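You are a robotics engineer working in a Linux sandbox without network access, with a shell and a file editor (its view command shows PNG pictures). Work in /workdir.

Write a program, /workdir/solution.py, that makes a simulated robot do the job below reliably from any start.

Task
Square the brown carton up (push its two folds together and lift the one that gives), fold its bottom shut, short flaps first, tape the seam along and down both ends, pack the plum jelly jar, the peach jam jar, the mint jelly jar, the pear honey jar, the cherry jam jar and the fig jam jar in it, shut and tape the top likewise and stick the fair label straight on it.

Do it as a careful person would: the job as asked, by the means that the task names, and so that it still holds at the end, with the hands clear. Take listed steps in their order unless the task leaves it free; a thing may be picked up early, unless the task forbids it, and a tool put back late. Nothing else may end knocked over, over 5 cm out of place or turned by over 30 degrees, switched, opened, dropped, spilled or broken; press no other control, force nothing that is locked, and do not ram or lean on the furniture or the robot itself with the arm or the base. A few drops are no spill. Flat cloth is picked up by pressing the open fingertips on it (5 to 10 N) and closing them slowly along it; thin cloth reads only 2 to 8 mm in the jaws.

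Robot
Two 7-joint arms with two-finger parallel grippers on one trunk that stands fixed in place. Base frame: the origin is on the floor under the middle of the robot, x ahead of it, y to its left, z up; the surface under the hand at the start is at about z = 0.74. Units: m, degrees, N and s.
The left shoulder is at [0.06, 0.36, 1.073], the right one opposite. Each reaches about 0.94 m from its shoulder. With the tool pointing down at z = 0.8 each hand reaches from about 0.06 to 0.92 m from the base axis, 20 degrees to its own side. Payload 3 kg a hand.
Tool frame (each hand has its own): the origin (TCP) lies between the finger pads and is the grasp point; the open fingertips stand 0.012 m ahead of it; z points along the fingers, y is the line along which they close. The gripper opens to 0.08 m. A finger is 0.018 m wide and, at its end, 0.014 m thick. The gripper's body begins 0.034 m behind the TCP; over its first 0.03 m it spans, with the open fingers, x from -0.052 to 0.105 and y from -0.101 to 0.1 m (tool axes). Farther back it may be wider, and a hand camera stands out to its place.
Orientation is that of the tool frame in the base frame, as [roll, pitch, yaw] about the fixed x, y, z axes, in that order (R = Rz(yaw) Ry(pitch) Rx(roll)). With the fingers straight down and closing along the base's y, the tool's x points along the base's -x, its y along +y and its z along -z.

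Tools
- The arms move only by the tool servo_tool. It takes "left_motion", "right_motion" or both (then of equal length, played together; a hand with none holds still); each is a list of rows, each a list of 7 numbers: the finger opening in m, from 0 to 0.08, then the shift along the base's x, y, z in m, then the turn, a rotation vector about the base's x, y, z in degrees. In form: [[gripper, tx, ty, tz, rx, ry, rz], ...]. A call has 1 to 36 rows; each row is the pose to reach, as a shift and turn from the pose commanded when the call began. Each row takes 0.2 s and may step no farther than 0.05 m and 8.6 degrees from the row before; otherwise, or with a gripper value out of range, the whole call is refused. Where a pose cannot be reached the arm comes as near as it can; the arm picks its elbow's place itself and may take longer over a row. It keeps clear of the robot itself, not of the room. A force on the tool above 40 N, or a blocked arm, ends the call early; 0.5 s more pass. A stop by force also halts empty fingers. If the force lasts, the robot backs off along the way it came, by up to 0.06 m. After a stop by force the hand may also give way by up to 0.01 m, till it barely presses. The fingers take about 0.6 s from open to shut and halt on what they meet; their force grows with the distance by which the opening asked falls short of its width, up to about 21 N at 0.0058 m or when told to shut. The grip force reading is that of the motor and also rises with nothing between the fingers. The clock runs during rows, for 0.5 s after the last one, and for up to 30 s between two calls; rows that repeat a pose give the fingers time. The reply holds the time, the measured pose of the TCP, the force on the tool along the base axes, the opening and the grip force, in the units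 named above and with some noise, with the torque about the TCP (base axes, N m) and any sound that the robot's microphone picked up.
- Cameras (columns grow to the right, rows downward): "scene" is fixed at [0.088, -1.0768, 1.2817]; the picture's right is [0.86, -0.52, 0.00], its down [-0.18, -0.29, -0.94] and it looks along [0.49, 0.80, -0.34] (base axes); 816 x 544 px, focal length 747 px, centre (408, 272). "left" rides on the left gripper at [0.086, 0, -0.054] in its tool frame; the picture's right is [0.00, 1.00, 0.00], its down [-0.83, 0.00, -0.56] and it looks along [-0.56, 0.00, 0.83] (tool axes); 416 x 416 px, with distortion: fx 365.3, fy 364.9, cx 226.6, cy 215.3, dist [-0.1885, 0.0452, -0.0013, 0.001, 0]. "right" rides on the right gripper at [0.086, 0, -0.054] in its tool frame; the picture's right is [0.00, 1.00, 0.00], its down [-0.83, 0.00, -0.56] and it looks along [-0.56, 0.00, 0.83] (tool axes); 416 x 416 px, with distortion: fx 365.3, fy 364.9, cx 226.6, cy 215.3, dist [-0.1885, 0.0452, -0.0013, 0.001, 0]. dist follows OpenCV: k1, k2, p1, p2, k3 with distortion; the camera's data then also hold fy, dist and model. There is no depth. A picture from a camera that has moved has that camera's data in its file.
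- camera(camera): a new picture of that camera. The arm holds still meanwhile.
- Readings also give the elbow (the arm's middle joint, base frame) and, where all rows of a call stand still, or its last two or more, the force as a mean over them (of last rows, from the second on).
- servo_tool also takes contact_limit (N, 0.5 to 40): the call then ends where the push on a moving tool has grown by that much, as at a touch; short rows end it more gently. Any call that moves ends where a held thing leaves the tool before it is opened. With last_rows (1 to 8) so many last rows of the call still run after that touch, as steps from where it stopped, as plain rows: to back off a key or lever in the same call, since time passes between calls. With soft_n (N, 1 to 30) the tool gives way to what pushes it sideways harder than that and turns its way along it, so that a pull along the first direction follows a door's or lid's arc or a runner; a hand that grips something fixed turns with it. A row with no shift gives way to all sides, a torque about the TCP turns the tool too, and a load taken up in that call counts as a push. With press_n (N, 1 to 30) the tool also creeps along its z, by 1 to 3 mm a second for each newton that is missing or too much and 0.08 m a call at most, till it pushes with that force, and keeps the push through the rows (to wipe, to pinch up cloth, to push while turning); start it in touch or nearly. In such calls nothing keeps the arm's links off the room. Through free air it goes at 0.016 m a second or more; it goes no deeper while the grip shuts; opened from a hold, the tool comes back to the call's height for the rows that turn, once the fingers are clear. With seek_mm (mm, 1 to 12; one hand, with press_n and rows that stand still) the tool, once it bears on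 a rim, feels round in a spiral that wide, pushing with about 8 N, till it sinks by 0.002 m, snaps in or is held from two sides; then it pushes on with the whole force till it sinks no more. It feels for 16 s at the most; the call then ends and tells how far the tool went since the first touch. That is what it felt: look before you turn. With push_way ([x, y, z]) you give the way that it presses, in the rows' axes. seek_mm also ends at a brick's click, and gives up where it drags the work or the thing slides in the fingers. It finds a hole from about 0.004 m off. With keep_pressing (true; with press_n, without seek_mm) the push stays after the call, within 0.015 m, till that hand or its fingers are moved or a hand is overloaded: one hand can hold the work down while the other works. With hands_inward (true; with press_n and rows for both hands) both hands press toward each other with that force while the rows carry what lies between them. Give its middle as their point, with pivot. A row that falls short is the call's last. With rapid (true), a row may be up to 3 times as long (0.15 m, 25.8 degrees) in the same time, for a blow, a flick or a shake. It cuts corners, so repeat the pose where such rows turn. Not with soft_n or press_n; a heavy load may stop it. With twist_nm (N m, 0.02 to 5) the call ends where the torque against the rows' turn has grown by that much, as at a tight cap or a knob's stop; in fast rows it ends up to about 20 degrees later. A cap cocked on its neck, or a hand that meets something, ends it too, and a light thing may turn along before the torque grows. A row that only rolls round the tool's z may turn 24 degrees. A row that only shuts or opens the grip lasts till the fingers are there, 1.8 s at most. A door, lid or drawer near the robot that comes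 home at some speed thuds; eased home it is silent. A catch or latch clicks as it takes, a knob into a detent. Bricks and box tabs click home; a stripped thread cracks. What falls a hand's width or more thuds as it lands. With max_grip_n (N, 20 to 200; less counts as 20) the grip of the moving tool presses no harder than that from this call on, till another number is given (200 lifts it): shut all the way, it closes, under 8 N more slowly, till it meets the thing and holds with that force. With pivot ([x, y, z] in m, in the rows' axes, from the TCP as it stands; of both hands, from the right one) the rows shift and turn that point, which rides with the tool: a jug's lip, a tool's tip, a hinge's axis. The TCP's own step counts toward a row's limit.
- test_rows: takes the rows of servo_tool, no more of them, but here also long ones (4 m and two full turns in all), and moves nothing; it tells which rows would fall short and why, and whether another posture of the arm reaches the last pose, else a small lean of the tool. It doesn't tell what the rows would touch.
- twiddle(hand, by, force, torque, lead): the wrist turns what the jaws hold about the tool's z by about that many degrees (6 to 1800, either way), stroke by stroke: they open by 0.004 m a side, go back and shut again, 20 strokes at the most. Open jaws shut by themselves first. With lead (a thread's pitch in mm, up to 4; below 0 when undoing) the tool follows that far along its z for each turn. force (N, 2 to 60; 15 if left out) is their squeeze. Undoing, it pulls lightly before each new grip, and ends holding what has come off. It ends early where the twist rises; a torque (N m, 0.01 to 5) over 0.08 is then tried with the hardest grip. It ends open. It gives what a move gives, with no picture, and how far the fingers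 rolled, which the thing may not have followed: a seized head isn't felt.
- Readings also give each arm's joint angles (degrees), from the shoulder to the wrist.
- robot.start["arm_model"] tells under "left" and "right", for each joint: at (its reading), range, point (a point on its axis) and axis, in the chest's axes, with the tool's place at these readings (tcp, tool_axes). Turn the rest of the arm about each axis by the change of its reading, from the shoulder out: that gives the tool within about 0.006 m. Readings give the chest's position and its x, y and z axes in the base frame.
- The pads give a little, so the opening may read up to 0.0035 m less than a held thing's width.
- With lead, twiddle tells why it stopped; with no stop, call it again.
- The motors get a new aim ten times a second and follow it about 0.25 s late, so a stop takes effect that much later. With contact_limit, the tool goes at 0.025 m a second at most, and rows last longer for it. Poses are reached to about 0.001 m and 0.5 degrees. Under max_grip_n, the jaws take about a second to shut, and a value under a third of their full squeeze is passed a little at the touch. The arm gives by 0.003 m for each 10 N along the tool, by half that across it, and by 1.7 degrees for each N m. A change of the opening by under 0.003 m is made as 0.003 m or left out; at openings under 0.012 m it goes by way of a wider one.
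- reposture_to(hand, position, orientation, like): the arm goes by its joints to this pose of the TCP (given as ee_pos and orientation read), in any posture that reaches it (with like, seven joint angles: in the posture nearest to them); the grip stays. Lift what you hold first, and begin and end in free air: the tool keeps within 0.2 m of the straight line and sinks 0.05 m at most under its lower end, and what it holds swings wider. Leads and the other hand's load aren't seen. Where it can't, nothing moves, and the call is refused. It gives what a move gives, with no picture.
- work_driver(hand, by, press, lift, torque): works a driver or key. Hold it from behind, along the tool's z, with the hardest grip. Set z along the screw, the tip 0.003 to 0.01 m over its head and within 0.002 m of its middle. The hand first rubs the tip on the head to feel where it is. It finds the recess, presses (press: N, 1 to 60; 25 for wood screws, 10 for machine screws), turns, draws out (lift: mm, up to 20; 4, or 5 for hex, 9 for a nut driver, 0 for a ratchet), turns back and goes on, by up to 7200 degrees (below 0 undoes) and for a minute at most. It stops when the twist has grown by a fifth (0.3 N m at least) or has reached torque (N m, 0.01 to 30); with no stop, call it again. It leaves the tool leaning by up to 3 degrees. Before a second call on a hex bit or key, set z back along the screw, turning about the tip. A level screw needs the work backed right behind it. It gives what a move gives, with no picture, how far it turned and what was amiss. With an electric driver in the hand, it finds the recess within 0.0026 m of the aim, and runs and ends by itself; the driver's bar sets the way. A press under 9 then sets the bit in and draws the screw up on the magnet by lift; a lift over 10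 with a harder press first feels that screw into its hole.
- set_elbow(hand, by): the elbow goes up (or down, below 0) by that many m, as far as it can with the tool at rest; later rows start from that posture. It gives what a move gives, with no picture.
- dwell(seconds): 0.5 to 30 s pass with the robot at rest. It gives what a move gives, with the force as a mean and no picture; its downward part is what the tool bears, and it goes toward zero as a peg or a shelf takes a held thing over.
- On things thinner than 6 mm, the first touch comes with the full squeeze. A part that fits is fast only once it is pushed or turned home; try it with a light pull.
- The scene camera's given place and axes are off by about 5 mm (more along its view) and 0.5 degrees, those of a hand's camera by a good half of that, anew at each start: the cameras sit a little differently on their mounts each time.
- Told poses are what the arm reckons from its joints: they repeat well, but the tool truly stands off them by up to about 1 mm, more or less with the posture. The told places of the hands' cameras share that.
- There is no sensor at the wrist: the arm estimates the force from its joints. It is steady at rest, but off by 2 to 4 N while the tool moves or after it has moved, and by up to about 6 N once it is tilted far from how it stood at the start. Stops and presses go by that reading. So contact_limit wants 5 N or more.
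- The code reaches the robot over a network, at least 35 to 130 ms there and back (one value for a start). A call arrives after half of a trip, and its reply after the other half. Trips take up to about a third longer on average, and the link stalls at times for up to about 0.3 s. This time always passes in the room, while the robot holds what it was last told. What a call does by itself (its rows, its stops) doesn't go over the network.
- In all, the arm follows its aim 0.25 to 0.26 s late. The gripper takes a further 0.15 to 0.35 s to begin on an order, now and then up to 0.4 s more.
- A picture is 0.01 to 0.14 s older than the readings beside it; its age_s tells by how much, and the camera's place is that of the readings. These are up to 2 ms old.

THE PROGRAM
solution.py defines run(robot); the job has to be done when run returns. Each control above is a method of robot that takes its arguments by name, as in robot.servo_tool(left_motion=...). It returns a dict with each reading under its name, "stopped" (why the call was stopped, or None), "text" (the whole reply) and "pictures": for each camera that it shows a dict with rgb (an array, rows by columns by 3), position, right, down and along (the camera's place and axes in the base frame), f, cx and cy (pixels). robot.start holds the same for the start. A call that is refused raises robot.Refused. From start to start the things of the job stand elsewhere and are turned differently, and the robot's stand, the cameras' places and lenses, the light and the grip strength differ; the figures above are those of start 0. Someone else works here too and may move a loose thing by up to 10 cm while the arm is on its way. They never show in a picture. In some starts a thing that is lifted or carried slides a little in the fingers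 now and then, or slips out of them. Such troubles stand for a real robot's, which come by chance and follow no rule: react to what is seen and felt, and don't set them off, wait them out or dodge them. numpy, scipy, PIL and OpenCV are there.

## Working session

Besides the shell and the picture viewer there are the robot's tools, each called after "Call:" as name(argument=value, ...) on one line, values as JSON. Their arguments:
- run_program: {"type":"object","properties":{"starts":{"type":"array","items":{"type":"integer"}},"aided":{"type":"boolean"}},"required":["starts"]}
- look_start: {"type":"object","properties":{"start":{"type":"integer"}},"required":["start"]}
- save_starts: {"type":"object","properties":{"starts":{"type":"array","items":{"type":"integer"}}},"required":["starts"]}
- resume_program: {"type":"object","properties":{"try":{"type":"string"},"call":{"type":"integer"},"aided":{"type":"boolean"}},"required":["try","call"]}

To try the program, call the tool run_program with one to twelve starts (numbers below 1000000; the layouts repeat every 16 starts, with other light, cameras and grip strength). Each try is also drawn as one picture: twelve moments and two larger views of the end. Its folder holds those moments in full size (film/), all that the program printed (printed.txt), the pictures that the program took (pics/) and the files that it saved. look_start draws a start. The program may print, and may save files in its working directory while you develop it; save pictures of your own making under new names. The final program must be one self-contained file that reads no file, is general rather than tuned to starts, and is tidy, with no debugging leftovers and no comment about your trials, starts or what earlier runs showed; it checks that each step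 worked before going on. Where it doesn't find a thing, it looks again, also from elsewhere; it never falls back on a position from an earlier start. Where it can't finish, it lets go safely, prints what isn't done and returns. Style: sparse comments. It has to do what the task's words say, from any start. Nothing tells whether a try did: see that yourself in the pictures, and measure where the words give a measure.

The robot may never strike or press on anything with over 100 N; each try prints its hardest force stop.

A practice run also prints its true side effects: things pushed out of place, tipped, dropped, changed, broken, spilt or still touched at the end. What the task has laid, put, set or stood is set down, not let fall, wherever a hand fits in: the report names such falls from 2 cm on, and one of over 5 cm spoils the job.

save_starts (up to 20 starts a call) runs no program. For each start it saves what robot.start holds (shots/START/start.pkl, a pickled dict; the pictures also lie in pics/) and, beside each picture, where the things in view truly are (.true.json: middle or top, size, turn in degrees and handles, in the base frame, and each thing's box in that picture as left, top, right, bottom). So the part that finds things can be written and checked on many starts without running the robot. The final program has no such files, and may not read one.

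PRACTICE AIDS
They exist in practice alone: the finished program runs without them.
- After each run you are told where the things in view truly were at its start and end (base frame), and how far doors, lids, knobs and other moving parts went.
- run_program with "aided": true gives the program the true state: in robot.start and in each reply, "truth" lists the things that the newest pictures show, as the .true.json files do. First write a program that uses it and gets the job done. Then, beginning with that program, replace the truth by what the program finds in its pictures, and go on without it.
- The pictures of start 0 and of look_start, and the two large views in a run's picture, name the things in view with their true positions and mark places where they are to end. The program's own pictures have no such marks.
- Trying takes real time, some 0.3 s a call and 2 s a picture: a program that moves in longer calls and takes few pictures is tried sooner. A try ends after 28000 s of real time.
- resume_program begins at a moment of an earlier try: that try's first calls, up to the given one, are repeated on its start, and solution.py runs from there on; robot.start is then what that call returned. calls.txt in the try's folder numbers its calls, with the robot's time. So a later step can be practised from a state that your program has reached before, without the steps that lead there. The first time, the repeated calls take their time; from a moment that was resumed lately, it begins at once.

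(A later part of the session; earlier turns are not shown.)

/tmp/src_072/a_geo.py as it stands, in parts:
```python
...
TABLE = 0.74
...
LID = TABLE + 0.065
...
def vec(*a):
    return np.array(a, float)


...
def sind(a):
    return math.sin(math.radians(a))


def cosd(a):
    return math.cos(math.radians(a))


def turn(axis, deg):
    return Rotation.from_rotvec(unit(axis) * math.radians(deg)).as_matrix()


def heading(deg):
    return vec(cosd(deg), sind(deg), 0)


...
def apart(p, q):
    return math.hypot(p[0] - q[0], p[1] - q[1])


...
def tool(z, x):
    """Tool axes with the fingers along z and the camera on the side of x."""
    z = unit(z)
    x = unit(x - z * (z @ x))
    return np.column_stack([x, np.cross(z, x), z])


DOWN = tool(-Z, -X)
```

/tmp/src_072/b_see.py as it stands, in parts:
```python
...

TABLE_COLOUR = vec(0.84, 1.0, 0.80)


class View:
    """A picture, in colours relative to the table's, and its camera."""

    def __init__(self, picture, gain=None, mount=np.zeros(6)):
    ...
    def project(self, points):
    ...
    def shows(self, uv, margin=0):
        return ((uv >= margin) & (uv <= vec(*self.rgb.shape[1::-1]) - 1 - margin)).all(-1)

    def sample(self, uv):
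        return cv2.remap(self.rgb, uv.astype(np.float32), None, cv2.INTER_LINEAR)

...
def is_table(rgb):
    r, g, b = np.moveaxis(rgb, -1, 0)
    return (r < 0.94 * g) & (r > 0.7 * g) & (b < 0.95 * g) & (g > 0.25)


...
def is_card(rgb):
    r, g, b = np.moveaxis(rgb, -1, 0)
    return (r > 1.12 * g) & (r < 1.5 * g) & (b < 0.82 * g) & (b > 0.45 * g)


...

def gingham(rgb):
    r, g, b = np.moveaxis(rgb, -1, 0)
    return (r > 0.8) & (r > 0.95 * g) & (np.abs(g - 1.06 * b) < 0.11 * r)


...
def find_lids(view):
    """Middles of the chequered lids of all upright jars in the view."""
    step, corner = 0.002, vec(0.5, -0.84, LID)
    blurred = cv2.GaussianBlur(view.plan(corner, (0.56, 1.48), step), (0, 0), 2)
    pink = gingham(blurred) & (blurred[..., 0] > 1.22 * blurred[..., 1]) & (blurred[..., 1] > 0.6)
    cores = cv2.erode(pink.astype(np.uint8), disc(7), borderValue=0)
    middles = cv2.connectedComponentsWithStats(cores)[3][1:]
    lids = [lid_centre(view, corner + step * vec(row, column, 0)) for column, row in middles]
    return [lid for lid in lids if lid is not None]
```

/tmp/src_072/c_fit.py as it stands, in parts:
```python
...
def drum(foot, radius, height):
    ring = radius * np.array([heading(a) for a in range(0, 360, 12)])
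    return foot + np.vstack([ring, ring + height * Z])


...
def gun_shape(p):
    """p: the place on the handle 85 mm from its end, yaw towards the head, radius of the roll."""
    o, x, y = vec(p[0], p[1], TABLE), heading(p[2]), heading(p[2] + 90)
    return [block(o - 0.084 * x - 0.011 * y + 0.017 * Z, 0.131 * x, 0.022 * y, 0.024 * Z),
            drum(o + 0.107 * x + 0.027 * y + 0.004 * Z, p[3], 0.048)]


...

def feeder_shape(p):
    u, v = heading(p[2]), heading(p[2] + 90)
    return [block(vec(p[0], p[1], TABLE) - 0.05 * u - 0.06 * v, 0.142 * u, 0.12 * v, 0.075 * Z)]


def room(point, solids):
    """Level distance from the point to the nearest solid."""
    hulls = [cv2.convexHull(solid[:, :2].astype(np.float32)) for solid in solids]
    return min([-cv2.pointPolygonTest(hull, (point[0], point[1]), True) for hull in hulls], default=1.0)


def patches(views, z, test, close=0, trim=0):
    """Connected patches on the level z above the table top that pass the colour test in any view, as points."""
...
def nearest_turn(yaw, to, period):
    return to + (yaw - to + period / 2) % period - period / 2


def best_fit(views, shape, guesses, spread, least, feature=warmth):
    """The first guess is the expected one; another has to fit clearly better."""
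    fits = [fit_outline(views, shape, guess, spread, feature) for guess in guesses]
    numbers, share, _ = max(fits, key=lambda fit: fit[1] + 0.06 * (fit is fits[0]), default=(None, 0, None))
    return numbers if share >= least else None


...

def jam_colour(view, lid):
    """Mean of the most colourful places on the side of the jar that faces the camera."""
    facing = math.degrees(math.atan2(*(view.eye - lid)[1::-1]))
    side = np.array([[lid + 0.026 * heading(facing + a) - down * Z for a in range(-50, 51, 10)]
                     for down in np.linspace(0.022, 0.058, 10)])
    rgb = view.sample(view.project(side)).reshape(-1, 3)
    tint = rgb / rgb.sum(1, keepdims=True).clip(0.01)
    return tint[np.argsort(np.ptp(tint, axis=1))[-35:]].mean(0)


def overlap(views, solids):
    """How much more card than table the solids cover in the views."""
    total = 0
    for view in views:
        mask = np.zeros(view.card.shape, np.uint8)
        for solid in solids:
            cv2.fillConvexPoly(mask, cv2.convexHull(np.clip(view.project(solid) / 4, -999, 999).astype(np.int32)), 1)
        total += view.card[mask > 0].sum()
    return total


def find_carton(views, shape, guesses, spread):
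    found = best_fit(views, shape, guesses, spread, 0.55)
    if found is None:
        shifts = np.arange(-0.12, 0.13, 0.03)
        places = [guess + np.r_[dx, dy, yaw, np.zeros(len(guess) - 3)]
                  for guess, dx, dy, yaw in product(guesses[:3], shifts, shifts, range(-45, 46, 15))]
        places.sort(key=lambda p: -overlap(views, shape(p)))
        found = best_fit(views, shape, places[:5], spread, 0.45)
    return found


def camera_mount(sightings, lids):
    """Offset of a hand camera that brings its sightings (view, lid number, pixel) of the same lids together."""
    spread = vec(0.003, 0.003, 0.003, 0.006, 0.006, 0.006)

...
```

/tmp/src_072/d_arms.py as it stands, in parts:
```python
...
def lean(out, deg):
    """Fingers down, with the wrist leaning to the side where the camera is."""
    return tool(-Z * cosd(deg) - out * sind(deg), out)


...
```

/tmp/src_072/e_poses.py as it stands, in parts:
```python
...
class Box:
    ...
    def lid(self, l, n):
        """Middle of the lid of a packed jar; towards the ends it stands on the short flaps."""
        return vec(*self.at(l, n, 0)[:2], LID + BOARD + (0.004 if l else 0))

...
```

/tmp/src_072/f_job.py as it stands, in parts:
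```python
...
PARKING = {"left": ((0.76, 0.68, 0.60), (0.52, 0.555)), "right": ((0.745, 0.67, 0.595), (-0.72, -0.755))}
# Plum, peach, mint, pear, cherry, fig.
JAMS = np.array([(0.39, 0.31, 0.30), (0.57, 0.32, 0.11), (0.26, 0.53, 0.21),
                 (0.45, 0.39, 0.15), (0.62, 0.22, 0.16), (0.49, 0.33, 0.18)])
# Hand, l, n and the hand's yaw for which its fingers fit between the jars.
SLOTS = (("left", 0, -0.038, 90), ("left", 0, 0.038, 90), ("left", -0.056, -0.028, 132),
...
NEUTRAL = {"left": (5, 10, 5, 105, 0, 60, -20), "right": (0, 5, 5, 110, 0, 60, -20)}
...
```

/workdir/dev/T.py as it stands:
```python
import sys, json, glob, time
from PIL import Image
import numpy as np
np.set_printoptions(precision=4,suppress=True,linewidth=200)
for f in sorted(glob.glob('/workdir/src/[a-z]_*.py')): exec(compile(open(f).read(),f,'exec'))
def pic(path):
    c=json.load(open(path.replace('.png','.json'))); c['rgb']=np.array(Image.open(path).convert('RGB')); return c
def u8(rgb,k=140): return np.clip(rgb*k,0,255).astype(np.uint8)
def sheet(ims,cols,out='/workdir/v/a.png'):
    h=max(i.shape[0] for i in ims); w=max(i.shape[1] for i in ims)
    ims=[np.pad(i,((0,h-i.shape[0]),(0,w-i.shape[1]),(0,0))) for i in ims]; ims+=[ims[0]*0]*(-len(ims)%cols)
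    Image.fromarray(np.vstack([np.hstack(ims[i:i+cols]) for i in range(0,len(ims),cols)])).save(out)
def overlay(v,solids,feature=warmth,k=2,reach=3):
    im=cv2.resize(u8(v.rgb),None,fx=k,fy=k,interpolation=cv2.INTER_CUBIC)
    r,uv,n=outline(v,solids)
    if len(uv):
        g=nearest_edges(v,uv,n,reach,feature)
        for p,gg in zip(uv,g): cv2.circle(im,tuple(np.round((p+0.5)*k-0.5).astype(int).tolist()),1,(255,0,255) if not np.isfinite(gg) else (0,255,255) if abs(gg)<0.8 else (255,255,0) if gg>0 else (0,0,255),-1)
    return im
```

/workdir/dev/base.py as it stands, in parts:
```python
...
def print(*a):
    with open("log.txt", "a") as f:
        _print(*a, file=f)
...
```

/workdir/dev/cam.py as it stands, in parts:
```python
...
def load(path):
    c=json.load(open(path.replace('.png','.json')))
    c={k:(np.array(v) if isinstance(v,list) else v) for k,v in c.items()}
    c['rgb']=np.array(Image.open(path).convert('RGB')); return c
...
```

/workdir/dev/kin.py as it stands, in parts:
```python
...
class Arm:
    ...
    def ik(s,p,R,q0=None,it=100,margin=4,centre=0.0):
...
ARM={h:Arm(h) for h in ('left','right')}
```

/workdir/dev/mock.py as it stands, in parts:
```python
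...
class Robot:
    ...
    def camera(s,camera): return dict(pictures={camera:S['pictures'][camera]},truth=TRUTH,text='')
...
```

```bash
cd /workdir; cat dev/kin.py; cat dev/dry.py | head -80
```

```text
import numpy as np, pickle, math
from scipy.spatial.transform import Rotation as Rot
S=pickle.load(open('/workdir/shots/0/start.pkl','rb'))
CH=np.array(S['chest position'])
def rod(a,t):
    K=np.array([[0,-a[2],a[1]],[a[2],0,-a[0]],[-a[1],a[0],0]])
    return np.eye(3)+math.sin(t)*K+(1-math.cos(t))*K@K
class Arm:
    def __init__(s,h):
        m=S['arm_model'][h]; s.at=np.array(m['at']); s.rng=np.array(m['range']); s.pt=np.array(m['point'])+CH
        s.ax=np.array(m['axis']); s.ax/=np.linalg.norm(s.ax,axis=1)[:,None]; s.tcp=np.array(m['tcp'])+CH; s.R=Rot.from_matrix(np.array(m['tool_axes']).T).as_matrix()
    def fk(s,q,full=False):
        R=np.eye(3);t=np.zeros(3);P=[];A=[]
        for i in range(7):
            P.append(R@s.pt[i]+t);A.append(R@s.ax[i])
            Ri=rod(s.ax[i],math.radians(q[i]-s.at[i]))
            t=t+R@(s.pt[i]-Ri@s.pt[i]);R=R@Ri
        p=R@s.tcp+t;Rt=R@s.R
        return (p,Rt,np.array(P),np.array(A)) if full else (p,Rt)
    def ik(s,p,R,q0=None,it=100,margin=4,centre=0.0):
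        q=np.array(s.at if q0 is None else q0,float)
        lo,hi=s.rng[:,0]+margin,s.rng[:,1]-margin
        lo[3]=28
        for _ in range(it):
            pp,RR,P,A=s.fk(q,True)
            e=np.r_[p-pp,0.2*Rot.from_matrix(R@RR.T).as_rotvec()]
            if np.linalg.norm(e)<1e-4: break
            J=np.vstack([np.cross(A,pp-P).T,0.2*A.T])
            w=np.ones(7)
            for k in range(3):
                Jw=J*w
                dq=w*(Jw.T@np.linalg.solve(Jw@Jw.T+1e-4*np.eye(6),e))
                bad=((q<=lo+1e-6)&(dq<0))|((q>=hi-1e-6)&(dq>0))
                if not bad.any(): break
                w[bad]=0
            dq=np.degrees(dq); dq*=min(1,15/max(1e-9,np.abs(dq).max()))
            q=np.clip(q+dq,lo,hi)
        return q,np.linalg.norm(e)
    def best(s,p,R,n=25,seed=0):
        rs=np.random.RandomState(seed);out=[]
        for k in range(n):
            q0=s.at+rs.randn(7)*np.array([30,20,40,20,70,40,90])*(k>0)
            q,e=s.ik(p,R,np.clip(q0,s.rng[:,0]+5,s.rng[:,1]-5))
            if e<5e-4: out.append((min((q-s.rng[:,0]).min(),(s.rng[:,1]-q).min()),q))
        out.sort(key=lambda a:-a[0]); return out
ARM={h:Arm(h) for h in ('left','right')}
"""Dry run of the job with ideal perception and a kinematic robot; reports joint margins per step."""
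import sys; sys.path.insert(0,'/workdir/dev')
exec(open('/workdir/dev/T.py').read())
import kin, pickle, os
def margin(A,q):
    m=np.minimum(q-A.rng[:,0],A.rng[:,1]-q); m[3]=min(q[3]-25,A.rng[3,1]-q[3]); return m
def improve(A,q,p,R,n):
    for _ in range(n):
        pp,RR,P,Ax=A.fk(q,True); v=np.linalg.svd(np.vstack([np.cross(Ax,pp-P).T,Ax.T]))[2][-1]
        c=min((0,4,-4),key=lambda s:np.sum(np.exp(-margin(A,q+s*v)/12)))
        if c==0: break
        q2,e=A.ik(p,R,q+c*v,margin=0)
        if e>5e-4: break
        q=q2
    return q
S=pickle.load(open('/workdir/shots/0/start.pkl','rb')); LAY=int(sys.argv[1]) if len(sys.argv)>1 else 0
T=json.load(open(f'/workdir/runs/014_start{LAY}/truth.json'))
class Refused(Exception): pass
class Robot:
    Refused=Refused
    def __init__(s): s.start=S; s.st=dict(S); s.q={h:np.array(S[h+'_joint angles']) for h in HANDS}; s.worst={}; s.n=0; s.tr={}
    def rep(s,dt): s.n+=1; s.st=dict(s.st,time=s.st['time']+dt,text='heard: rip snap',stopped=None); return s.st
    def set(s,h,p,R,q0=None):
        A=kin.ARM[h]; q,e=A.ik(p,R,s.q[h] if q0 is None else np.array(q0,float),margin=0)
        if e<5e-4 and q0 is None and margin(A,q).min()<25: q=improve(A,q,p,R,1)
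        s.q[h]=q; m=margin(A,q); v=m.min() if e<5e-4 else -1000*e
        f=sys._getframe(1)
        while f.f_code.co_filename.find('f_job')<0 or f.f_code.co_name in('put_down','<lambda>'): f=f.f_back
        if os.environ.get('TR') and f.f_code.co_name in os.environ['TR']: s.tr[(f.f_lineno,h)]=(q.round().astype(int).tolist(),A.fk(q,True)[2][3].round(2).tolist())
        s.gunclear(h,p,R)
        if v<s.worst.get(h,(999,))[0]: s.worst[h]=(round(v),int(m.argmin())+1,f.f_lineno,q.round().astype(int).tolist())
        s.st[h+'_ee_pos']=p; s.st[h+'_orientation']=Rotation.from_matrix(R).as_euler('xyz',degrees=True)
    def gunclear(s,h,p,R):
        if h!='right' or 'right' not in job.held or not job.gun_home is not None: return
        G=R@(turn(Y,-GUN_TILT)@DOWN).T; pts=[p+G@(vec(x,0,0)-GUN_GRIP) for x in np.linspace(-0.085,0.2,12)]
        P=kin.ARM['left'].fk(s.q['left'],True)[2]; seg=np.linspace(P[3],P[5],20)
        d=np.linalg.norm(seg[:,None]-np.array(pts)[None],axis=2).min()
        if d<s.worst.get('gun',(9,))[0]: s.worst['gun']=(round(float(d),3),p.round(2).tolist())
    def servo_tool(s,left_motion=None,right_motion=None,**kw):
        s.st=dict(s.st)
        for h,m in (('left',left_motion),('right',right_motion)):
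            if m is None: continue
            n=len(m); assert 1<=n<=36; last=np.zeros(7); p0=np.array(s.st[h+'_ee_pos']); R0=Rotation.from_euler('xyz',s.st[h+'_orientation'],degrees=True)
            for r in map(np.array,m):
                assert 0<=r[0]<=0.08 and np.linalg.norm(r[1:4]-last[1:4])<=0.05
                assert np.degrees((Rotation.from_rotvec(r[4:],degrees=True)*Rotation.from_rotvec(last[4:],degrees=True).inv()).magnitude())<=8.6; last=r
                s.set(h,p0+r[1:4],(Rotation.from_rotvec(r[4:],degrees=True)*R0).as_matrix())
            s.st[h+'_opening']=r[0]
        return s.rep(0.2*n+0.6)
    def reposture_to(s,hand,position,orientation,like): s.st=dict(s.st); s.set(hand,np.array(position),Rotation.from_euler('xyz',orientation,degrees=True).as_matrix(),like); return s.rep(4)
    def dwell(s,seconds): return s.rep(seconds)
    def camera(s,camera): return dict(pictures={camera:S['pictures'][camera]})
def need(*a): pass
r=Robot(); job=Job(r)
JARS=[vec(*t['centre'][:2],LID) for k,t in T.items() if 'jar' in k]
def find_lids(v): return JARS if job.spots is None else sum(job.spots.values(),[])
def lid_centre(v,g): return g
def find_label(v,z=None): return vec(*T['fair label']['centre'][:2],T['fair label']['yaw']+90) if z is None else np.r_[Box(job.standing,True).at(0,0.034,0)[:2],job.standing[2]]
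GUNS=[(.656,-.522,-7),(.763,-.501,-15),(.749,-.504,4),(.746,-.509,-10),(.687,-.514,0),(.769,-.506,-2),(.755,-.523,-3),(.777,-.542,16),(.677,-.522,-16),(.703,-.493,0)]
def find_gun(v): return vec(*GUNS[LAY],0.054)
def best_fit(v,s,g,*a): return g[0]
def find_carton(v,s,g,*a): return g[1] if len(g)==3 and g[0][-1]==90 and _n[0]%2==0 and not _n.__setitem__(0,_n[0]+1) else g[0]
def find_flat_carton(v): return vec(*T['brown carton']['centre'][:2],T['brown carton']['yaw'],2) if job.lying is None else job.lying
def camera_mount(*a): return np.zeros(6),0
only=[int(a) for a in sys.argv[2:]]
if only: job.standing=np.r_[WORK_PLACE,90,90,90,90,90] if only[0]>3 else None; job.gun=find_gun(0); job.label=find_label(0)
def _bf(v,s,g,*a): return vec(*g[0])
best_fit=_bf
_flip=[0]
def _up(self): self.see_box(False,(90,90)); _flip[0]+=1; return _flip[0]==1
Job.bottom_is_up=_up
def _empty(self): return self.see_box(True,(-60,-65)),SLOTS
Job.empty_slots=_empty
_n=[0]
def _taped(self,box): _is(self,box); _n[0]+=1; return _n[0]%2==0
_is=Job.is_taped; Job.is_taped=_taped
for k,(name,step,_) in enumerate(STEPS):
    if only and k not in only: continue
    r.worst={}; step(job); print(k,name[:22],'t=%.0f'%r.st['time'],r.worst)
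print('calls',r.n)
```

```bash
cd /workdir; python - <<'E'
import sys; sys.path.insert(0,'dev')
exec(open('dev/T.py').read())
import kin
for h,ys in (('left',(0.12,0.3,0.5)),('right',(-0.3,-0.5,-0.7))):
    A=kin.ARM[h]
    for y in ys:
        out=[]
        for x,z,ts in ((0.6,0.766,(30,36,42,50)),(0.62,0.7925,(-44,-50,-56))):
            q=np.array(NEUTRAL[h],float); q,e=A.ik(vec(x,y,z),DOWN,q)
            for t in ts:
                q,e=A.ik(vec(x,y,z),lean(-X,t),q,margin=0); out.append('%d: q4 %d q5 %d q6 %d e%.0f'%(t,q[3],q[4],q[5],e*1000))
        print(h,y,' | '.join(out))
E
python - <<'E'
exec(open('/workdir/dev/T.py').read())
import pickle
ims=[]
for s in (2,7,12):
    L=pickle.load(open(f'/workdir/runs/073_start{s}/ly.pkl','rb')); print(s,len(L))
    for e in L:
        t=[t for t in e['T'] if 'jar' in t['name'] and t['tilt']>60]
        if e['tag']=='close' and t:
            v=View(e['pic']); c=v.project(np.array(t[0]['centre'])).astype(int)
            ims.append(cv2.resize(u8(v.rgb)[max(c[1]-75,0):c[1]+75,max(c[0]-75,0):c[0]+75],None,fx=1.4,fy=1.4))
print(len(ims)); sheet(ims[:35],7)
E
```

```text
left 0.12 30: q4 129 q5 -13 q6 -14 e0 | 36: q4 130 q5 -8 q6 -21 e0 | 42: q4 131 q5 -2 q6 -27 e0 | 50: q4 131 q5 0 q6 -33 e3 | -44: q4 64 q5 4 q6 96 e0 | -50: q4 51 q5 5 q6 107 e0 | -56: q4 28 q5 0 q6 122 e3
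left 0.3 30: q4 139 q5 0 q6 -25 e0 | 36: q4 139 q5 0 q6 -33 e4 | 42: q4 140 q5 -5 q6 -33 e24 | 50: q4 140 q5 -7 q6 -33 e49 | -44: q4 78 q5 1 q6 91 e0 | -50: q4 70 q5 2 q6 101 e0 | -56: q4 59 q5 2 q6 111 e0
left 0.5 30: q4 136 q5 9 q6 -21 e0 | 36: q4 137 q5 4 q6 -30 e0 | 42: q4 137 q5 0 q6 -33 e11 | 50: q4 137 q5 8 q6 -33 e31 | -44: q4 74 q5 -1 q6 93 e0 | -50: q4 65 q5 -2 q6 102 e0 | -56: q4 53 q5 -2 q6 113 e0
right -0.3 30: q4 139 q5 -4 q6 -25 e0 | 36: q4 139 q5 0 q6 -33 e4 | 42: q4 140 q5 -5 q6 -33 e24 | 50: q4 140 q5 -6 q6 -33 e49 | -44: q4 78 q5 0 q6 91 e0 | -50: q4 70 q5 0 q6 101 e0 | -56: q4 59 q5 0 q6 111 e0
right -0.5 30: q4 136 q5 6 q6 -21 e0 | 36: q4 137 q5 2 q6 -30 e0 | 42: q4 137 q5 0 q6 -33 e11 | 50: q4 137 q5 8 q6 -33 e31 | -44: q4 74 q5 -2 q6 93 e0 | -50: q4 65 q5 -3 q6 102 e0 | -56: q4 53 q5 -3 q6 113 e0
right -0.7 30: q4 117 q5 27 q6 -3 e0 | 36: q4 119 q5 26 q6 -9 e0 | 42: q4 120 q5 21 q6 -15 e0 | 50: q4 121 q5 13 q6 -20 e0 | -44: q4 34 q5 -3 q6 107 e0 | -50: q4 28 q5 0 q6 113 e12 | -56: q4 28 q5 0 q6 115 e26
2 29
7 45
12 20
29
```

View /workdir/v/a.png

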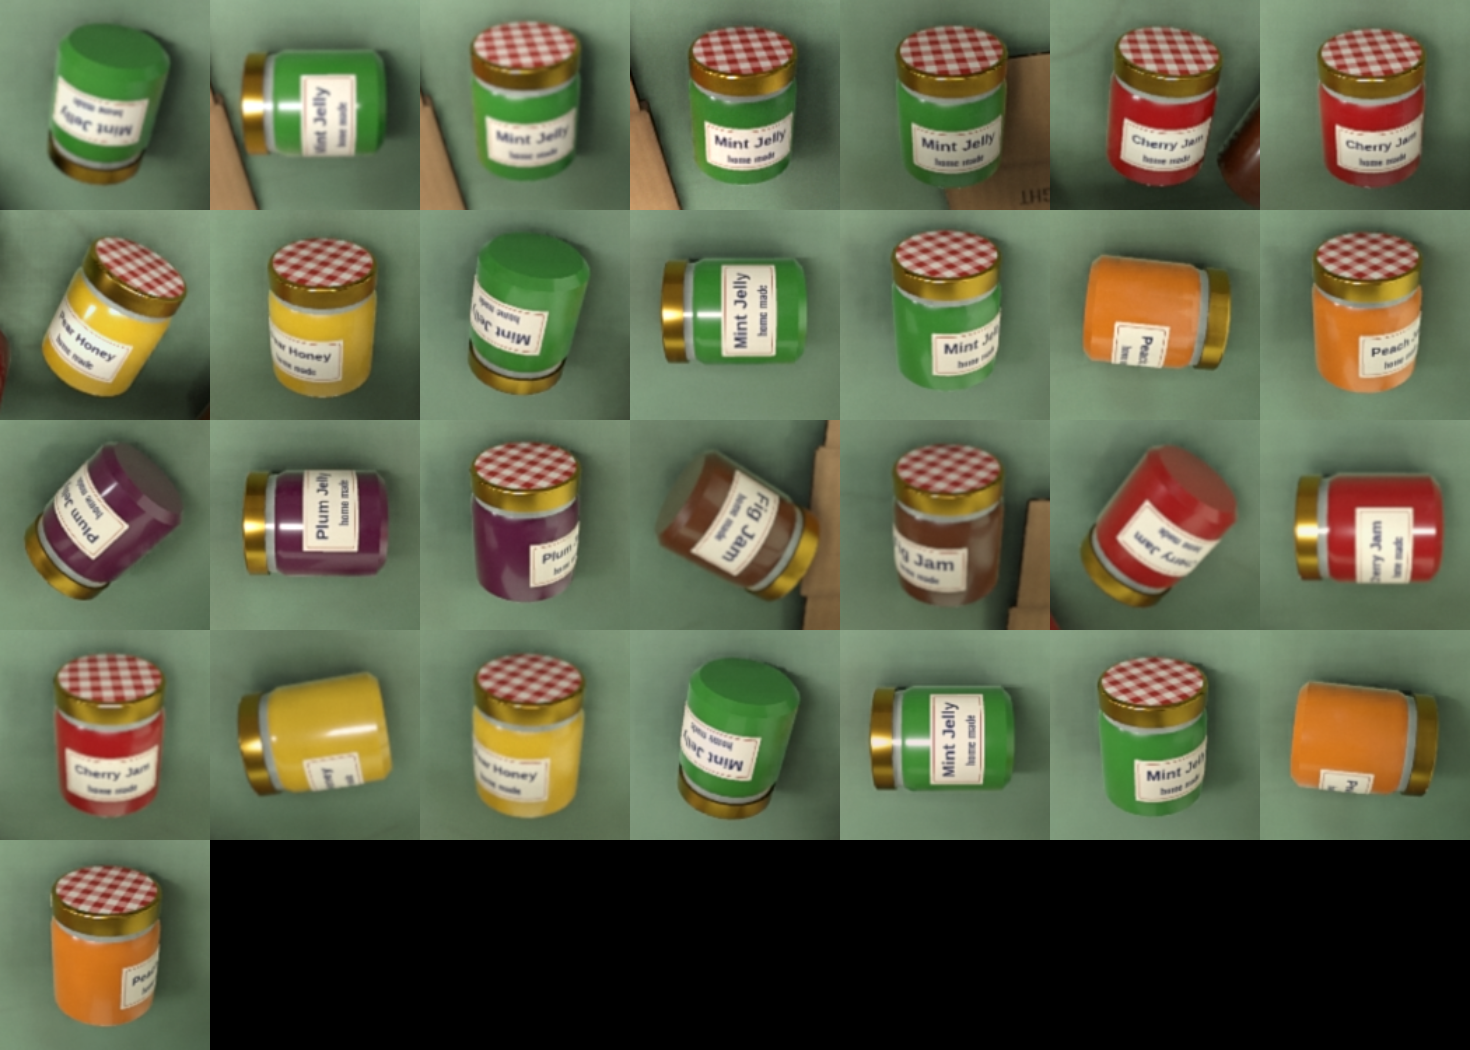

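```bash
cd /workdir; python - <<'E'
exec(open('/workdir/dev/T.py').read())
import pickle
prof={}; ims=[]
us=np.arange(-0.036,0.0365,0.001)
for s in (2,7,12):
    L=pickle.load(open(f'/workdir/runs/073_start{s}/ly.pkl','rb'))
    for e in L:
        t=[t for t in e['T'] if 'jar' in t['name'] and t['tilt']>60]
        if t:
            t=t[0]; v=View(e['pic']); c=np.array(t['centre']); u=heading(t['yaw']+90); w=heading(t['yaw']+180)
            P=np.array([[c+a*u+0.025*(Z*cosd(f)+w*sind(f)) for a in us] for f in range(-40,41,4)])
            uv=v.project(P)
            if not v.shows(uv,5).all(): continue
            rgb=v.sample(uv); prof.setdefault((t['name'],e['tag']),[]).append(rgb); ims.append(cv2.resize(u8(rgb),None,fx=2,fy=2))
sheet(ims,8)
def tint(rgb): return rgb/rgb.sum(-1,keepdims=True).clip(0.01)
for k,l in sorted(prof.items()):
    a=tint(np.array(l)); f=lambda i:np.median(a[:,:,i].reshape(-1,3),0).round(2)
    print(k,len(l),'bottom',f(10),'shoulder',f(49),'neck',f(56),f(57),'band',f(63))
v=View(L[0]['pic']); m=is_card(v.rgb); print('card',np.percentile(tint(v.rgb[m]),(10,50,90),axis=0).round(3).tolist()); m=is_table(v.rgb); print('table',np.percentile(tint(v.rgb[m]),(2,50,98),axis=0).round(3).tolist())
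E
```

```text
('cherry jam jar', 'close') 5 bottom [0.61 0.21 0.19] shoulder [0.71 0.15 0.13] neck [0.35 0.34 0.31] [0.36 0.35 0.29] band [0.51 0.39 0.1 ]
('cherry jam jar', 'scan') 6 bottom [0.65 0.18 0.16] shoulder [0.63 0.19 0.17] neck [0.36 0.34 0.29] [0.38 0.35 0.27] band [0.5  0.39 0.11]
('fig jam jar', 'close') 2 bottom [0.48 0.32 0.2 ] shoulder [0.49 0.31 0.2 ] neck [0.34 0.35 0.31] [0.35 0.35 0.31] band [0.5 0.4 0.1]
('fig jam jar', 'scan') 4 bottom [0.49 0.31 0.2 ] shoulder [0.45 0.32 0.23] neck [0.35 0.35 0.3 ] [0.36 0.35 0.29] band [0.5  0.39 0.11]
('mint jelly jar', 'close') 11 bottom [0.28 0.5  0.23] shoulder [0.26 0.53 0.21] neck [0.33 0.36 0.29] [0.34 0.36 0.29] band [0.51 0.39 0.1 ]
('mint jelly jar', 'scan') 9 bottom [0.26 0.53 0.21] shoulder [0.28 0.48 0.24] neck [0.38 0.36 0.27] [0.41 0.36 0.23] band [0.47 0.39 0.14]
('peach jam jar', 'close') 4 bottom [0.54 0.33 0.13] shoulder [0.56 0.32 0.11] neck [0.35 0.35 0.3 ] [0.39 0.35 0.26] band [0.51 0.4  0.1 ]
('peach jam jar', 'scan') 6 bottom [0.55 0.33 0.12] shoulder [0.55 0.33 0.13] neck [0.38 0.35 0.27] [0.42 0.37 0.21] band [0.49 0.39 0.12]
('pear honey jar', 'close') 4 bottom [0.48 0.39 0.14] shoulder [0.49 0.4  0.11] neck [0.36 0.35 0.29] [0.35 0.35 0.29] band [0.51 0.39 0.1 ]
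('pear honey jar', 'scan') 7 bottom [0.47 0.4  0.13] shoulder [0.48 0.4  0.13] neck [0.37 0.35 0.28] [0.36 0.35 0.29] band [0.5  0.38 0.11]
('plum jelly jar', 'close') 3 bottom [0.43 0.26 0.31] shoulder [0.45 0.24 0.32] neck [0.37 0.35 0.31] [0.35 0.35 0.31] band [0.49 0.39 0.11]
('plum jelly jar', 'scan') 4 bottom [0.44 0.24 0.33] shoulder [0.44 0.25 0.32] neck [0.39 0.36 0.26] [0.44 0.38 0.19] band [0.47 0.39 0.14]
card [[0.406, 0.34, 0.235], [0.421, 0.341, 0.238], [0.424, 0.344, 0.25]]
table [[0.314, 0.371, 0.287], [0.319, 0.38, 0.302], [0.329, 0.392, 0.308]]
```

View /workdir/v/a.png

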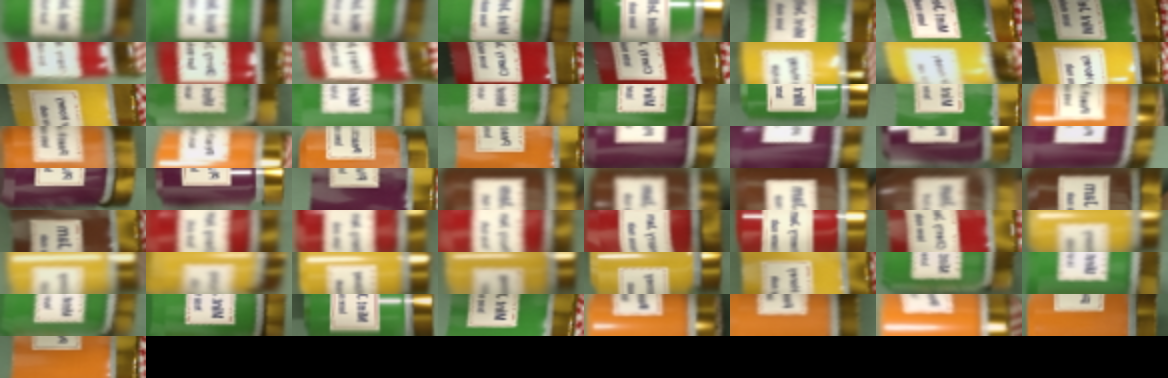

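```bash
cd /workdir; python - <<'E'
import re
p='src/b_see.py'; s=open(p).read()
s=s.replace('''TABLE_COLOUR = vec(0.84, 1.0, 0.80)
''','''TABLE_COLOUR = vec(0.84, 1.0, 0.80)
# Tints are the shares of red, green and blue. The jams: plum, peach, mint, pear, cherry, fig.
JAMS = np.array([(0.39, 0.31, 0.30), (0.57, 0.32, 0.11), (0.26, 0.53, 0.21),
                 (0.45, 0.39, 0.15), (0.62, 0.22, 0.16), (0.49, 0.33, 0.18)])
GOLD, GLASS, CARD, GREEN = vec(0.5, 0.39, 0.11), vec(0.35, 0.35, 0.3), vec(0.42, 0.34, 0.24), vec(0.32, 0.38, 0.3)
''')
s=s.replace('''def gingham(rgb):''','''def tint(rgb):
    return rgb / rgb.sum(-1, keepdims=True).clip(0.01)


def unlike(rgb, shares):
    return np.linalg.norm(tint(rgb) - np.float32(shares), axis=-1)


def strangeness(rgb):
    """Above zero on what is neither card nor the table."""
    return 5 * (np.minimum(unlike(rgb, CARD), unlike(rgb, GREEN)) - 0.03)


def jar_side(view, lid):
    """Colours on the side of an upright jar that faces the camera."""
    facing = math.degrees(math.atan2(*(view.eye - lid)[1::-1]))
    side = np.array([[lid + 0.026 * heading(facing + a) - down * Z for a in range(-50, 51, 10)]
                     for down in np.linspace(0.022, 0.058, 10)])
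    return view.sample(view.project(side)).reshape(-1, 3)


def gingham(rgb):''')
s=s.replace('''    return [lid for lid in lids if lid is not None]
''','''    return [lid for lid in lids if lid is not None and (strangeness(jar_side(view, lid)) > 0).mean() > 0.6]
''')
open(p,'w').write(s)
p='src/c_fit.py'; s=open(p).read()
a=s.index('def jam_colour'); b=s.index('def overlap')
s=s[:a]+'''def jam_colour(view, lid):
    """Mean of the most colourful places on the side of the jar."""
    tints = tint(jar_side(view, lid))
    return tints[np.argsort(np.ptp(tints, axis=1))[-35:]].mean(0)


def fallen_score(view, middles, yaw):
    """How well the view shows jam, a glass neck and a gold lid along a jar that lies at each of the middles."""
    arc = [0.025 * (Z * cosd(a) + heading(yaw + 90) * sind(a)) for a in range(-48, 49, 16)]

    def ring(*alongs):
        points = np.vstack([arc + along * heading(yaw) for along in alongs]) + vec(0, 0, TABLE + 0.026)
        return view.sample(view.project(np.pad(middles, ((0, 0), (0, 1)))[:, None] + points))

    def likeness(rgb, shares):
        return (1 / (1 + (unlike(rgb, shares) / 0.07) ** 4)).mean(1)

    shoulder, foot = ring(0.013), ring(-0.026)
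    jam = np.max([likeness(shoulder, jam) * likeness(foot, jam) for jam in JAMS], 0)
    return jam * likeness(ring(0.0205), GLASS) * likeness(ring(0.0255, 0.0295), GOLD)


def find_fallen_jar(view, near):
    """A jar on its side, clear of the things near."""
    found = patches([view], TABLE + 0.035, lambda rgb: strangeness(rgb) > 0, 0.004, 0.016)
    middles = np.array([p for patch in found for p in patch[::3] if 0.56 < p[0] < 0.93 and room(p, near) > 0.018])
    if not len(middles):
        return None
    scores = np.array([fallen_score(view, middles, yaw) for yaw in range(0, 360, 10)])
    k, best = np.unravel_index(scores.argmax(), scores.shape)
    guesses = [(*middles[best], 10 * k)] if scores.max() > 0.25 else []
    return best_fit([view], fallen_shape, guesses, (0.002, 0.002, 3), 0.3, strangeness)


'''+s[b:]
s=s.replace('''def feeder_shape(p):''','''def fallen_shape(p):
    """p: middle of a jar that lies on its side, yaw towards its lid."""
    return [vec(p[0], p[1], TABLE + 0.026) + drum(-0.032 * Z, 0.025, 0.064) @ tool(heading(p[2]), Z).T]


def feeder_shape(p):''')
open(p,'w').write(s)
p='src/f_job.py'; s=open(p).read()
a=s.index('# Plum, peach'); b=s.index('# Hand, l, n')
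s=s[:a]+s[b:]
open(p,'w').write(s)
E
cat > dev/tfall.py <<'E'
exec(open('/workdir/dev/T.py').read())
import pickle
_fs=fallen_score; top=[0]
def fallen_score(*a):
    r=_fs(*a); top[0]=max(top[0],r.max()); return r
_fo=fit_outline; sh=[0]
def fit_outline(*a):
    r=_fo(*a); sh[0]=r[1]; return r
ims=[]
for run in sys.argv[1:]:
    L=pickle.load(open(f'/workdir/runs/{run}/ly.pkl','rb')); known={}
    for e in L:
        known.update({t['name']:t for t in e['T']})
        v=View(e['pic']); lying=[t for t in e['T'] if 'jar' in t['name'] and t['tilt']>60]
        up=[t for t in known.values() if 'jar' in t['name'] and t['tilt']<60]
        near=[drum(vec(*t['centre']),0.026,0) for t in up]
        if 'fair label' in known: t=known['fair label']; near+=feeder_shape([*t['centre'][:2],t['yaw']+90])
        if 'red tape gun' in known: t=known['red tape gun']; near+=gun_shape([*(np.array(t['centre'])-turn(Z,t['yaw'])@vec(0.068,0.015,0))[:2],t['yaw'],0.054])
        top[0]=sh[0]=0; t0=time.time(); f=find_fallen_jar(v,near); dt=time.time()-t0
        bad=[l.round(3) for l in find_lids(v) if all(apart(l,t['centre'])>0.012 for t in up)]
        msg='-'
        if f is not None:
            t=min(lying,key=lambda t:apart(f,t['centre']),default=None)
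            msg='FALSE %s'%f if t is None or apart(f,t['centre'])>0.02 else 'err %s %.0f'%(((f[:2]-t['centre'][:2])*1000).round(1),nearest_turn(f[2]-t['yaw']-90,0,360))
        vis=[t['name'][:5] for t in lying if v.shows(v.project(np.array(t['centre'])),25)]
        print(run,e['tag'],vis,'score %.2f share %.2f %.1fs'%(top[0],sh[0],dt),msg,'FALSE LID %s'%bad if bad else '')
E
python dev/tfall.py 073_start2 073_start7 073_start12 | cut -c5-
```

```text
Still running in the background as job /tmp/bash_jobs.1000/0b2a403f271d (pid 2472).
```

```bash
cat /tmp/bash_jobs.1000/0b2a403f271d/stdout | tail -5; cat /tmp/bash_jobs.1000/0b2a403f271d/stderr | tail; top -bn1 | head -12
```

```text
top - 05:21:24 up  2:56,  0 users,  load average: 1.20, 0.97, 0.55
Tasks: 84 total, 2 running, 82 sleep, 0 d-sleep, 0 stopped, 0 zombie
%Cpu(s): 43.9 us, 12.2 sy,  0.0 ni, 43.9 id,  0.0 wa,  0.0 hi,  0.0 si,  0.0 st 
MiB Mem :   3984.7 total,   3443.1 free,    453.1 used,    317.7 buff/cache     
MiB Swap:      0.0 total,      0.0 free,      0.0 used.   3531.7 avail Mem 

  PID USER      PR  NI    VIRT    RES    SHR S  %CPU  %MEM     TIME+ COMMAND
 2476 agent     20   0  619156 147052  58456 R 113.3   3.6  10:55.39 python3.13
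 1149 root      20   0   19788  14080   5548 S   4.9   0.3   1:11.43 python3.13
    1 root      10 -10   65340  13044  10036 S   0.0   0.3   1:03.41 process_a+
    2 root      20   0       0      0      0 S   0.0   0.0   0:00.00 kthreadd
    3 root      20   0       0      0      0 S   0.0   0.0   0:00.00 pool_work+
```

```bash
kill -- -$(cat /tmp/bash_jobs.1000/0b2a403f271d/pid); cd /workdir; python - <<'E'
p='src/c_fit.py'; s=open(p).read()
a=s.index('def find_fallen_jar'); b=s.index('def overlap')
s=s[:a]+'''def find_fallen_jar(view, near):
    """A jar on its side, clear of the things near."""
    gold = patches([view], TABLE + 0.05, lambda rgb: unlike(rgb, GOLD) < 0.06, 0.004)
    bands = [p for patch in gold for p in patch[::2] if 0.55 < p[0] < 0.95]
    fits = []
    for yaw in range(0, 360, 10) if bands else ():
        middles = bands - 0.0275 * heading(yaw)[:2]
        scores = fallen_score(view, middles, yaw)
        fits += [(score, *middle, yaw) for score, middle in zip(scores, middles) if score > 0.25]
    guesses = [fit[1:] for fit in sorted(fits, reverse=True) if room(fit[1:], near) > 0.018]
    return best_fit([view], fallen_shape, guesses[:1], (0.002, 0.002, 3), 0.3, strangeness)


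'''+s[b:]
open(p,'w').write(s)
E
timeout 500 python -u dev/tfall.py 073_start2 073_start7 073_start12 | cut -c10-
```

```text
2 scan ['mint '] score 0.67 share 0.25 0.1s - 
2 scan ['mint '] score 0.50 share 0.50 0.1s err [-1.1 -1.8] -0 
2 scan [] score 0.00 share 0.00 0.0s - 
2 scan [] score 0.03 share 0.00 0.1s - 
2 scan ['mint '] score 0.40 share 0.43 0.1s err [-2.4 -3.7] -10 
2 close ['mint '] score 0.61 share 0.71 0.1s err [-1. -0.] -1 
2 close ['mint '] score 0.66 share 0.11 0.1s - 
2 close ['mint '] score 0.73 share 0.55 0.1s err [-3.  -0.6] -0 
2 scan ['fig j'] score 0.40 share 0.55 0.2s err [0.8 3.8] -1 
2 scan ['fig j'] score 0.48 share 0.59 0.2s err [-0.5  1.8] -1 
2 scan [] score 0.06 share 0.00 0.2s - 
2 scan ['fig j'] score 0.42 share 0.65 0.2s err [1.5 3.2] -1 
2 scan ['fig j'] score 0.47 share 0.62 0.2s err [-0.6  3.5] -0 
2 close ['mint '] score 0.61 share 0.62 0.1s err [-0.5  3.3] -0 
2 close ['mint '] score 0.43 share 0.36 0.1s err [4.5 2. ] 1 
2 scan ['cherr', 'fig j'] score 0.34 share 0.52 0.3s err [1.7 4.3] -2 
2 scan ['cherr', 'fig j'] score 0.26 share 0.46 0.2s err [-1.1 -0.5] -3 
2 scan [] score 0.06 share 0.00 0.3s - 
2 scan ['fig j'] score 0.26 share 0.43 0.3s err [2.4 3.7] -2 
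2 scan ['cherr', 'fig j'] score 0.30 share 0.61 0.2s err [0.9 4.5] -2 
2 close ['cherr', 'fig j'] score 0.31 share 0.48 0.2s err [-0.5  2.5] -0 
2 close ['cherr'] score 0.15 share 0.00 0.2s - 
2 scan ['fig j'] score 0.30 share 0.50 0.3s err [0.3 2. ] -4 
2 scan ['pear ', 'fig j'] score 0.40 share 0.64 0.3s err [2.5 4.3] 4 
2 scan [] score 0.08 share 0.00 0.3s - 
2 scan ['fig j'] score 0.32 share 0.48 0.5s err [1.2 2.5] -3 
2 scan ['pear ', 'fig j'] score 0.36 share 0.50 0.5s err [2.3 7.3] 4 
2 close ['pear ', 'fig j'] score 0.33 share 0.74 0.3s err [-0.5  2.2] -2 
2 close ['pear '] score 0.39 share 0.57 0.2s err [1.  2.3] -1 
7 scan ['mint '] score 0.37 share 0.21 0.1s - 
7 scan ['mint '] score 0.40 share 0.62 0.1s err [-2.5  0.5] -1 
7 scan [] score 0.01 share 0.00 0.1s - 
7 scan [] score 0.03 share 0.00 0.1s - 
7 scan ['mint '] score 0.42 share 0.62 0.1s err [-2.6 -1.5] -1 
7 close ['mint '] score 0.63 share 0.65 0.1s err [-1.5 -0.1] -2 
7 close ['mint '] score 0.60 share 0.17 0.1s - 
7 close ['mint '] score 0.26 share 0.62 0.1s err [-3.8  0.1] 0 
7 scan ['peach'] score 0.59 share 0.43 0.1s err [-5.6 -2.3] -3 
7 scan [] score 0.07 share 0.00 0.1s - 
7 scan ['peach'] score 0.59 share 0.29 0.1s - 
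7 scan [] score 0.08 share 0.00 0.3s - 
7 scan ['peach'] score 0.37 share 0.25 0.2s - 
7 close ['peach'] score 0.49 share 0.31 0.2s err [-3.5 -0.9] -4 
7 close ['peach'] score 0.24 share 0.00 0.1s - 
7 scan ['plum '] score 0.13 share 0.00 0.1s - 
7 scan ['plum '] score 0.12 share 0.00 0.1s - 
7 scan ['plum '] score 0.15 share 0.00 0.2s - 
7 scan ['plum '] score 0.11 share 0.00 0.1s - 
7 scan ['plum '] score 0.10 share 0.00 0.1s - 
7 close ['plum '] score 0.20 share 0.00 0.2s - 
7 close ['plum '] score 0.15 share 0.00 0.1s - 
7 close ['plum '] score 0.25 share 0.34 0.1s err [-2.9  2.2] 8 
7 scan ['fig j'] score 0.59 share 0.38 0.2s err [-3.2  2.2] 5 
7 scan [] score 0.17 share 0.00 0.1s - 
7 scan ['fig j'] score 0.50 share 0.29 0.3s - 
7 scan ['fig j'] score 0.40 share 0.54 0.2s err [0.5 0.6] 3 
7 scan ['fig j'] score 0.21 share 0.00 0.2s - 
7 close ['fig j'] score 0.44 share 0.30 0.2s err [-1.4  0.3] 3 
7 close ['fig j'] score 0.40 share 0.34 0.2s err [-1.7  1. ] -2 
7 scan ['cherr'] score 0.41 share 0.54 0.2s err [-1.2 -1.4] 4 
7 scan ['cherr'] score 0.31 share 0.29 0.2s - 
7 scan [] score 0.06 share 0.00 0.3s - 
7 scan ['cherr'] score 0.18 share 0.00 0.2s - 
7 scan ['cherr'] score 0.28 share 0.38 0.2s err [-2.4  0.3] -4 
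7 close ['cherr'] score 0.20 share 0.00 0.1s - 
7 close ['cherr'] score 0.23 share 0.00 0.2s - 
7 close ['cherr'] score 0.15 share 0.00 0.1s - 
7 scan ['pear '] score 0.39 share 0.43 0.3s err [-5.7 -1. ] -1 
7 scan ['pear '] score 0.46 share 0.49 0.2s err [-3.8 -1.2] -2 
7 scan ['pear '] score 0.48 share 0.43 0.4s err [-3.6  0.4] -2 
7 scan ['pear '] score 0.39 share 0.50 0.2s err [-4.1 -2.5] -1 
7 scan ['pear '] score 0.51 share 0.20 0.3s - 
7 close ['pear '] score 0.57 share 0.37 0.3s err [-3.1 -1. ] -1 
7 close ['pear '] score 0.49 share 0.45 0.2s err [-0.5  2.5] 1 
12 scan ['mint '] score 0.68 share 0.50 0.1s err [ 0.1 -4.9] -1 
12 scan ['mint '] score 0.70 share 0.57 0.1s err [-0.1 -0.7] 1 
12 scan [] score 0.00 share 0.00 0.0s - 
12 scan [] score 0.03 share 0.00 0.1s - 
12 scan ['mint '] score 0.65 share 0.70 0.1s err [-0.8 -2.5] 0 
12 close ['mint '] score 0.64 share 0.64 0.1s err [ 1.3 -0.1] -1 
12 close ['mint '] score 0.66 share 0.72 0.1s err [ 0.1 -1.3] -0 
12 close ['mint '] score 0.52 share 0.62 0.1s err [-0.3 -1.7] 0 
12 scan ['peach'] score 0.71 share 0.16 0.1s - 
12 scan [] score 0.06 share 0.00 0.1s - 
12 scan ['peach'] score 0.84 share 0.36 0.1s err [-1.7 -2.8] -3 
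12 scan [] score 0.11 share 0.00 0.1s - 
12 scan ['peach'] score 0.67 share 0.34 0.1s err [-2.  -2.3] -3 
12 close ['peach'] score 0.82 share 0.33 0.1s err [-0.3 -1.3] -3 
12 close ['peach'] score 0.44 share 0.48 0.1s err [-0.  -1.6] -2 
12 scan ['fig j'] score 0.57 share 0.38 0.3s err [-5.3 -6.3] 0 
12 scan [] score 0.14 share 0.00 0.3s - 
12 scan ['fig j'] score 0.60 share 0.43 0.3s err [-2.3 -3.9] -1 
12 scan ['fig j'] score 0.49 share 0.41 0.3s err [-1.8 -5. ] -0 
12 scan ['fig j'] score 0.54 share 0.34 0.3s err [-10.7  -8.8] -2 
```

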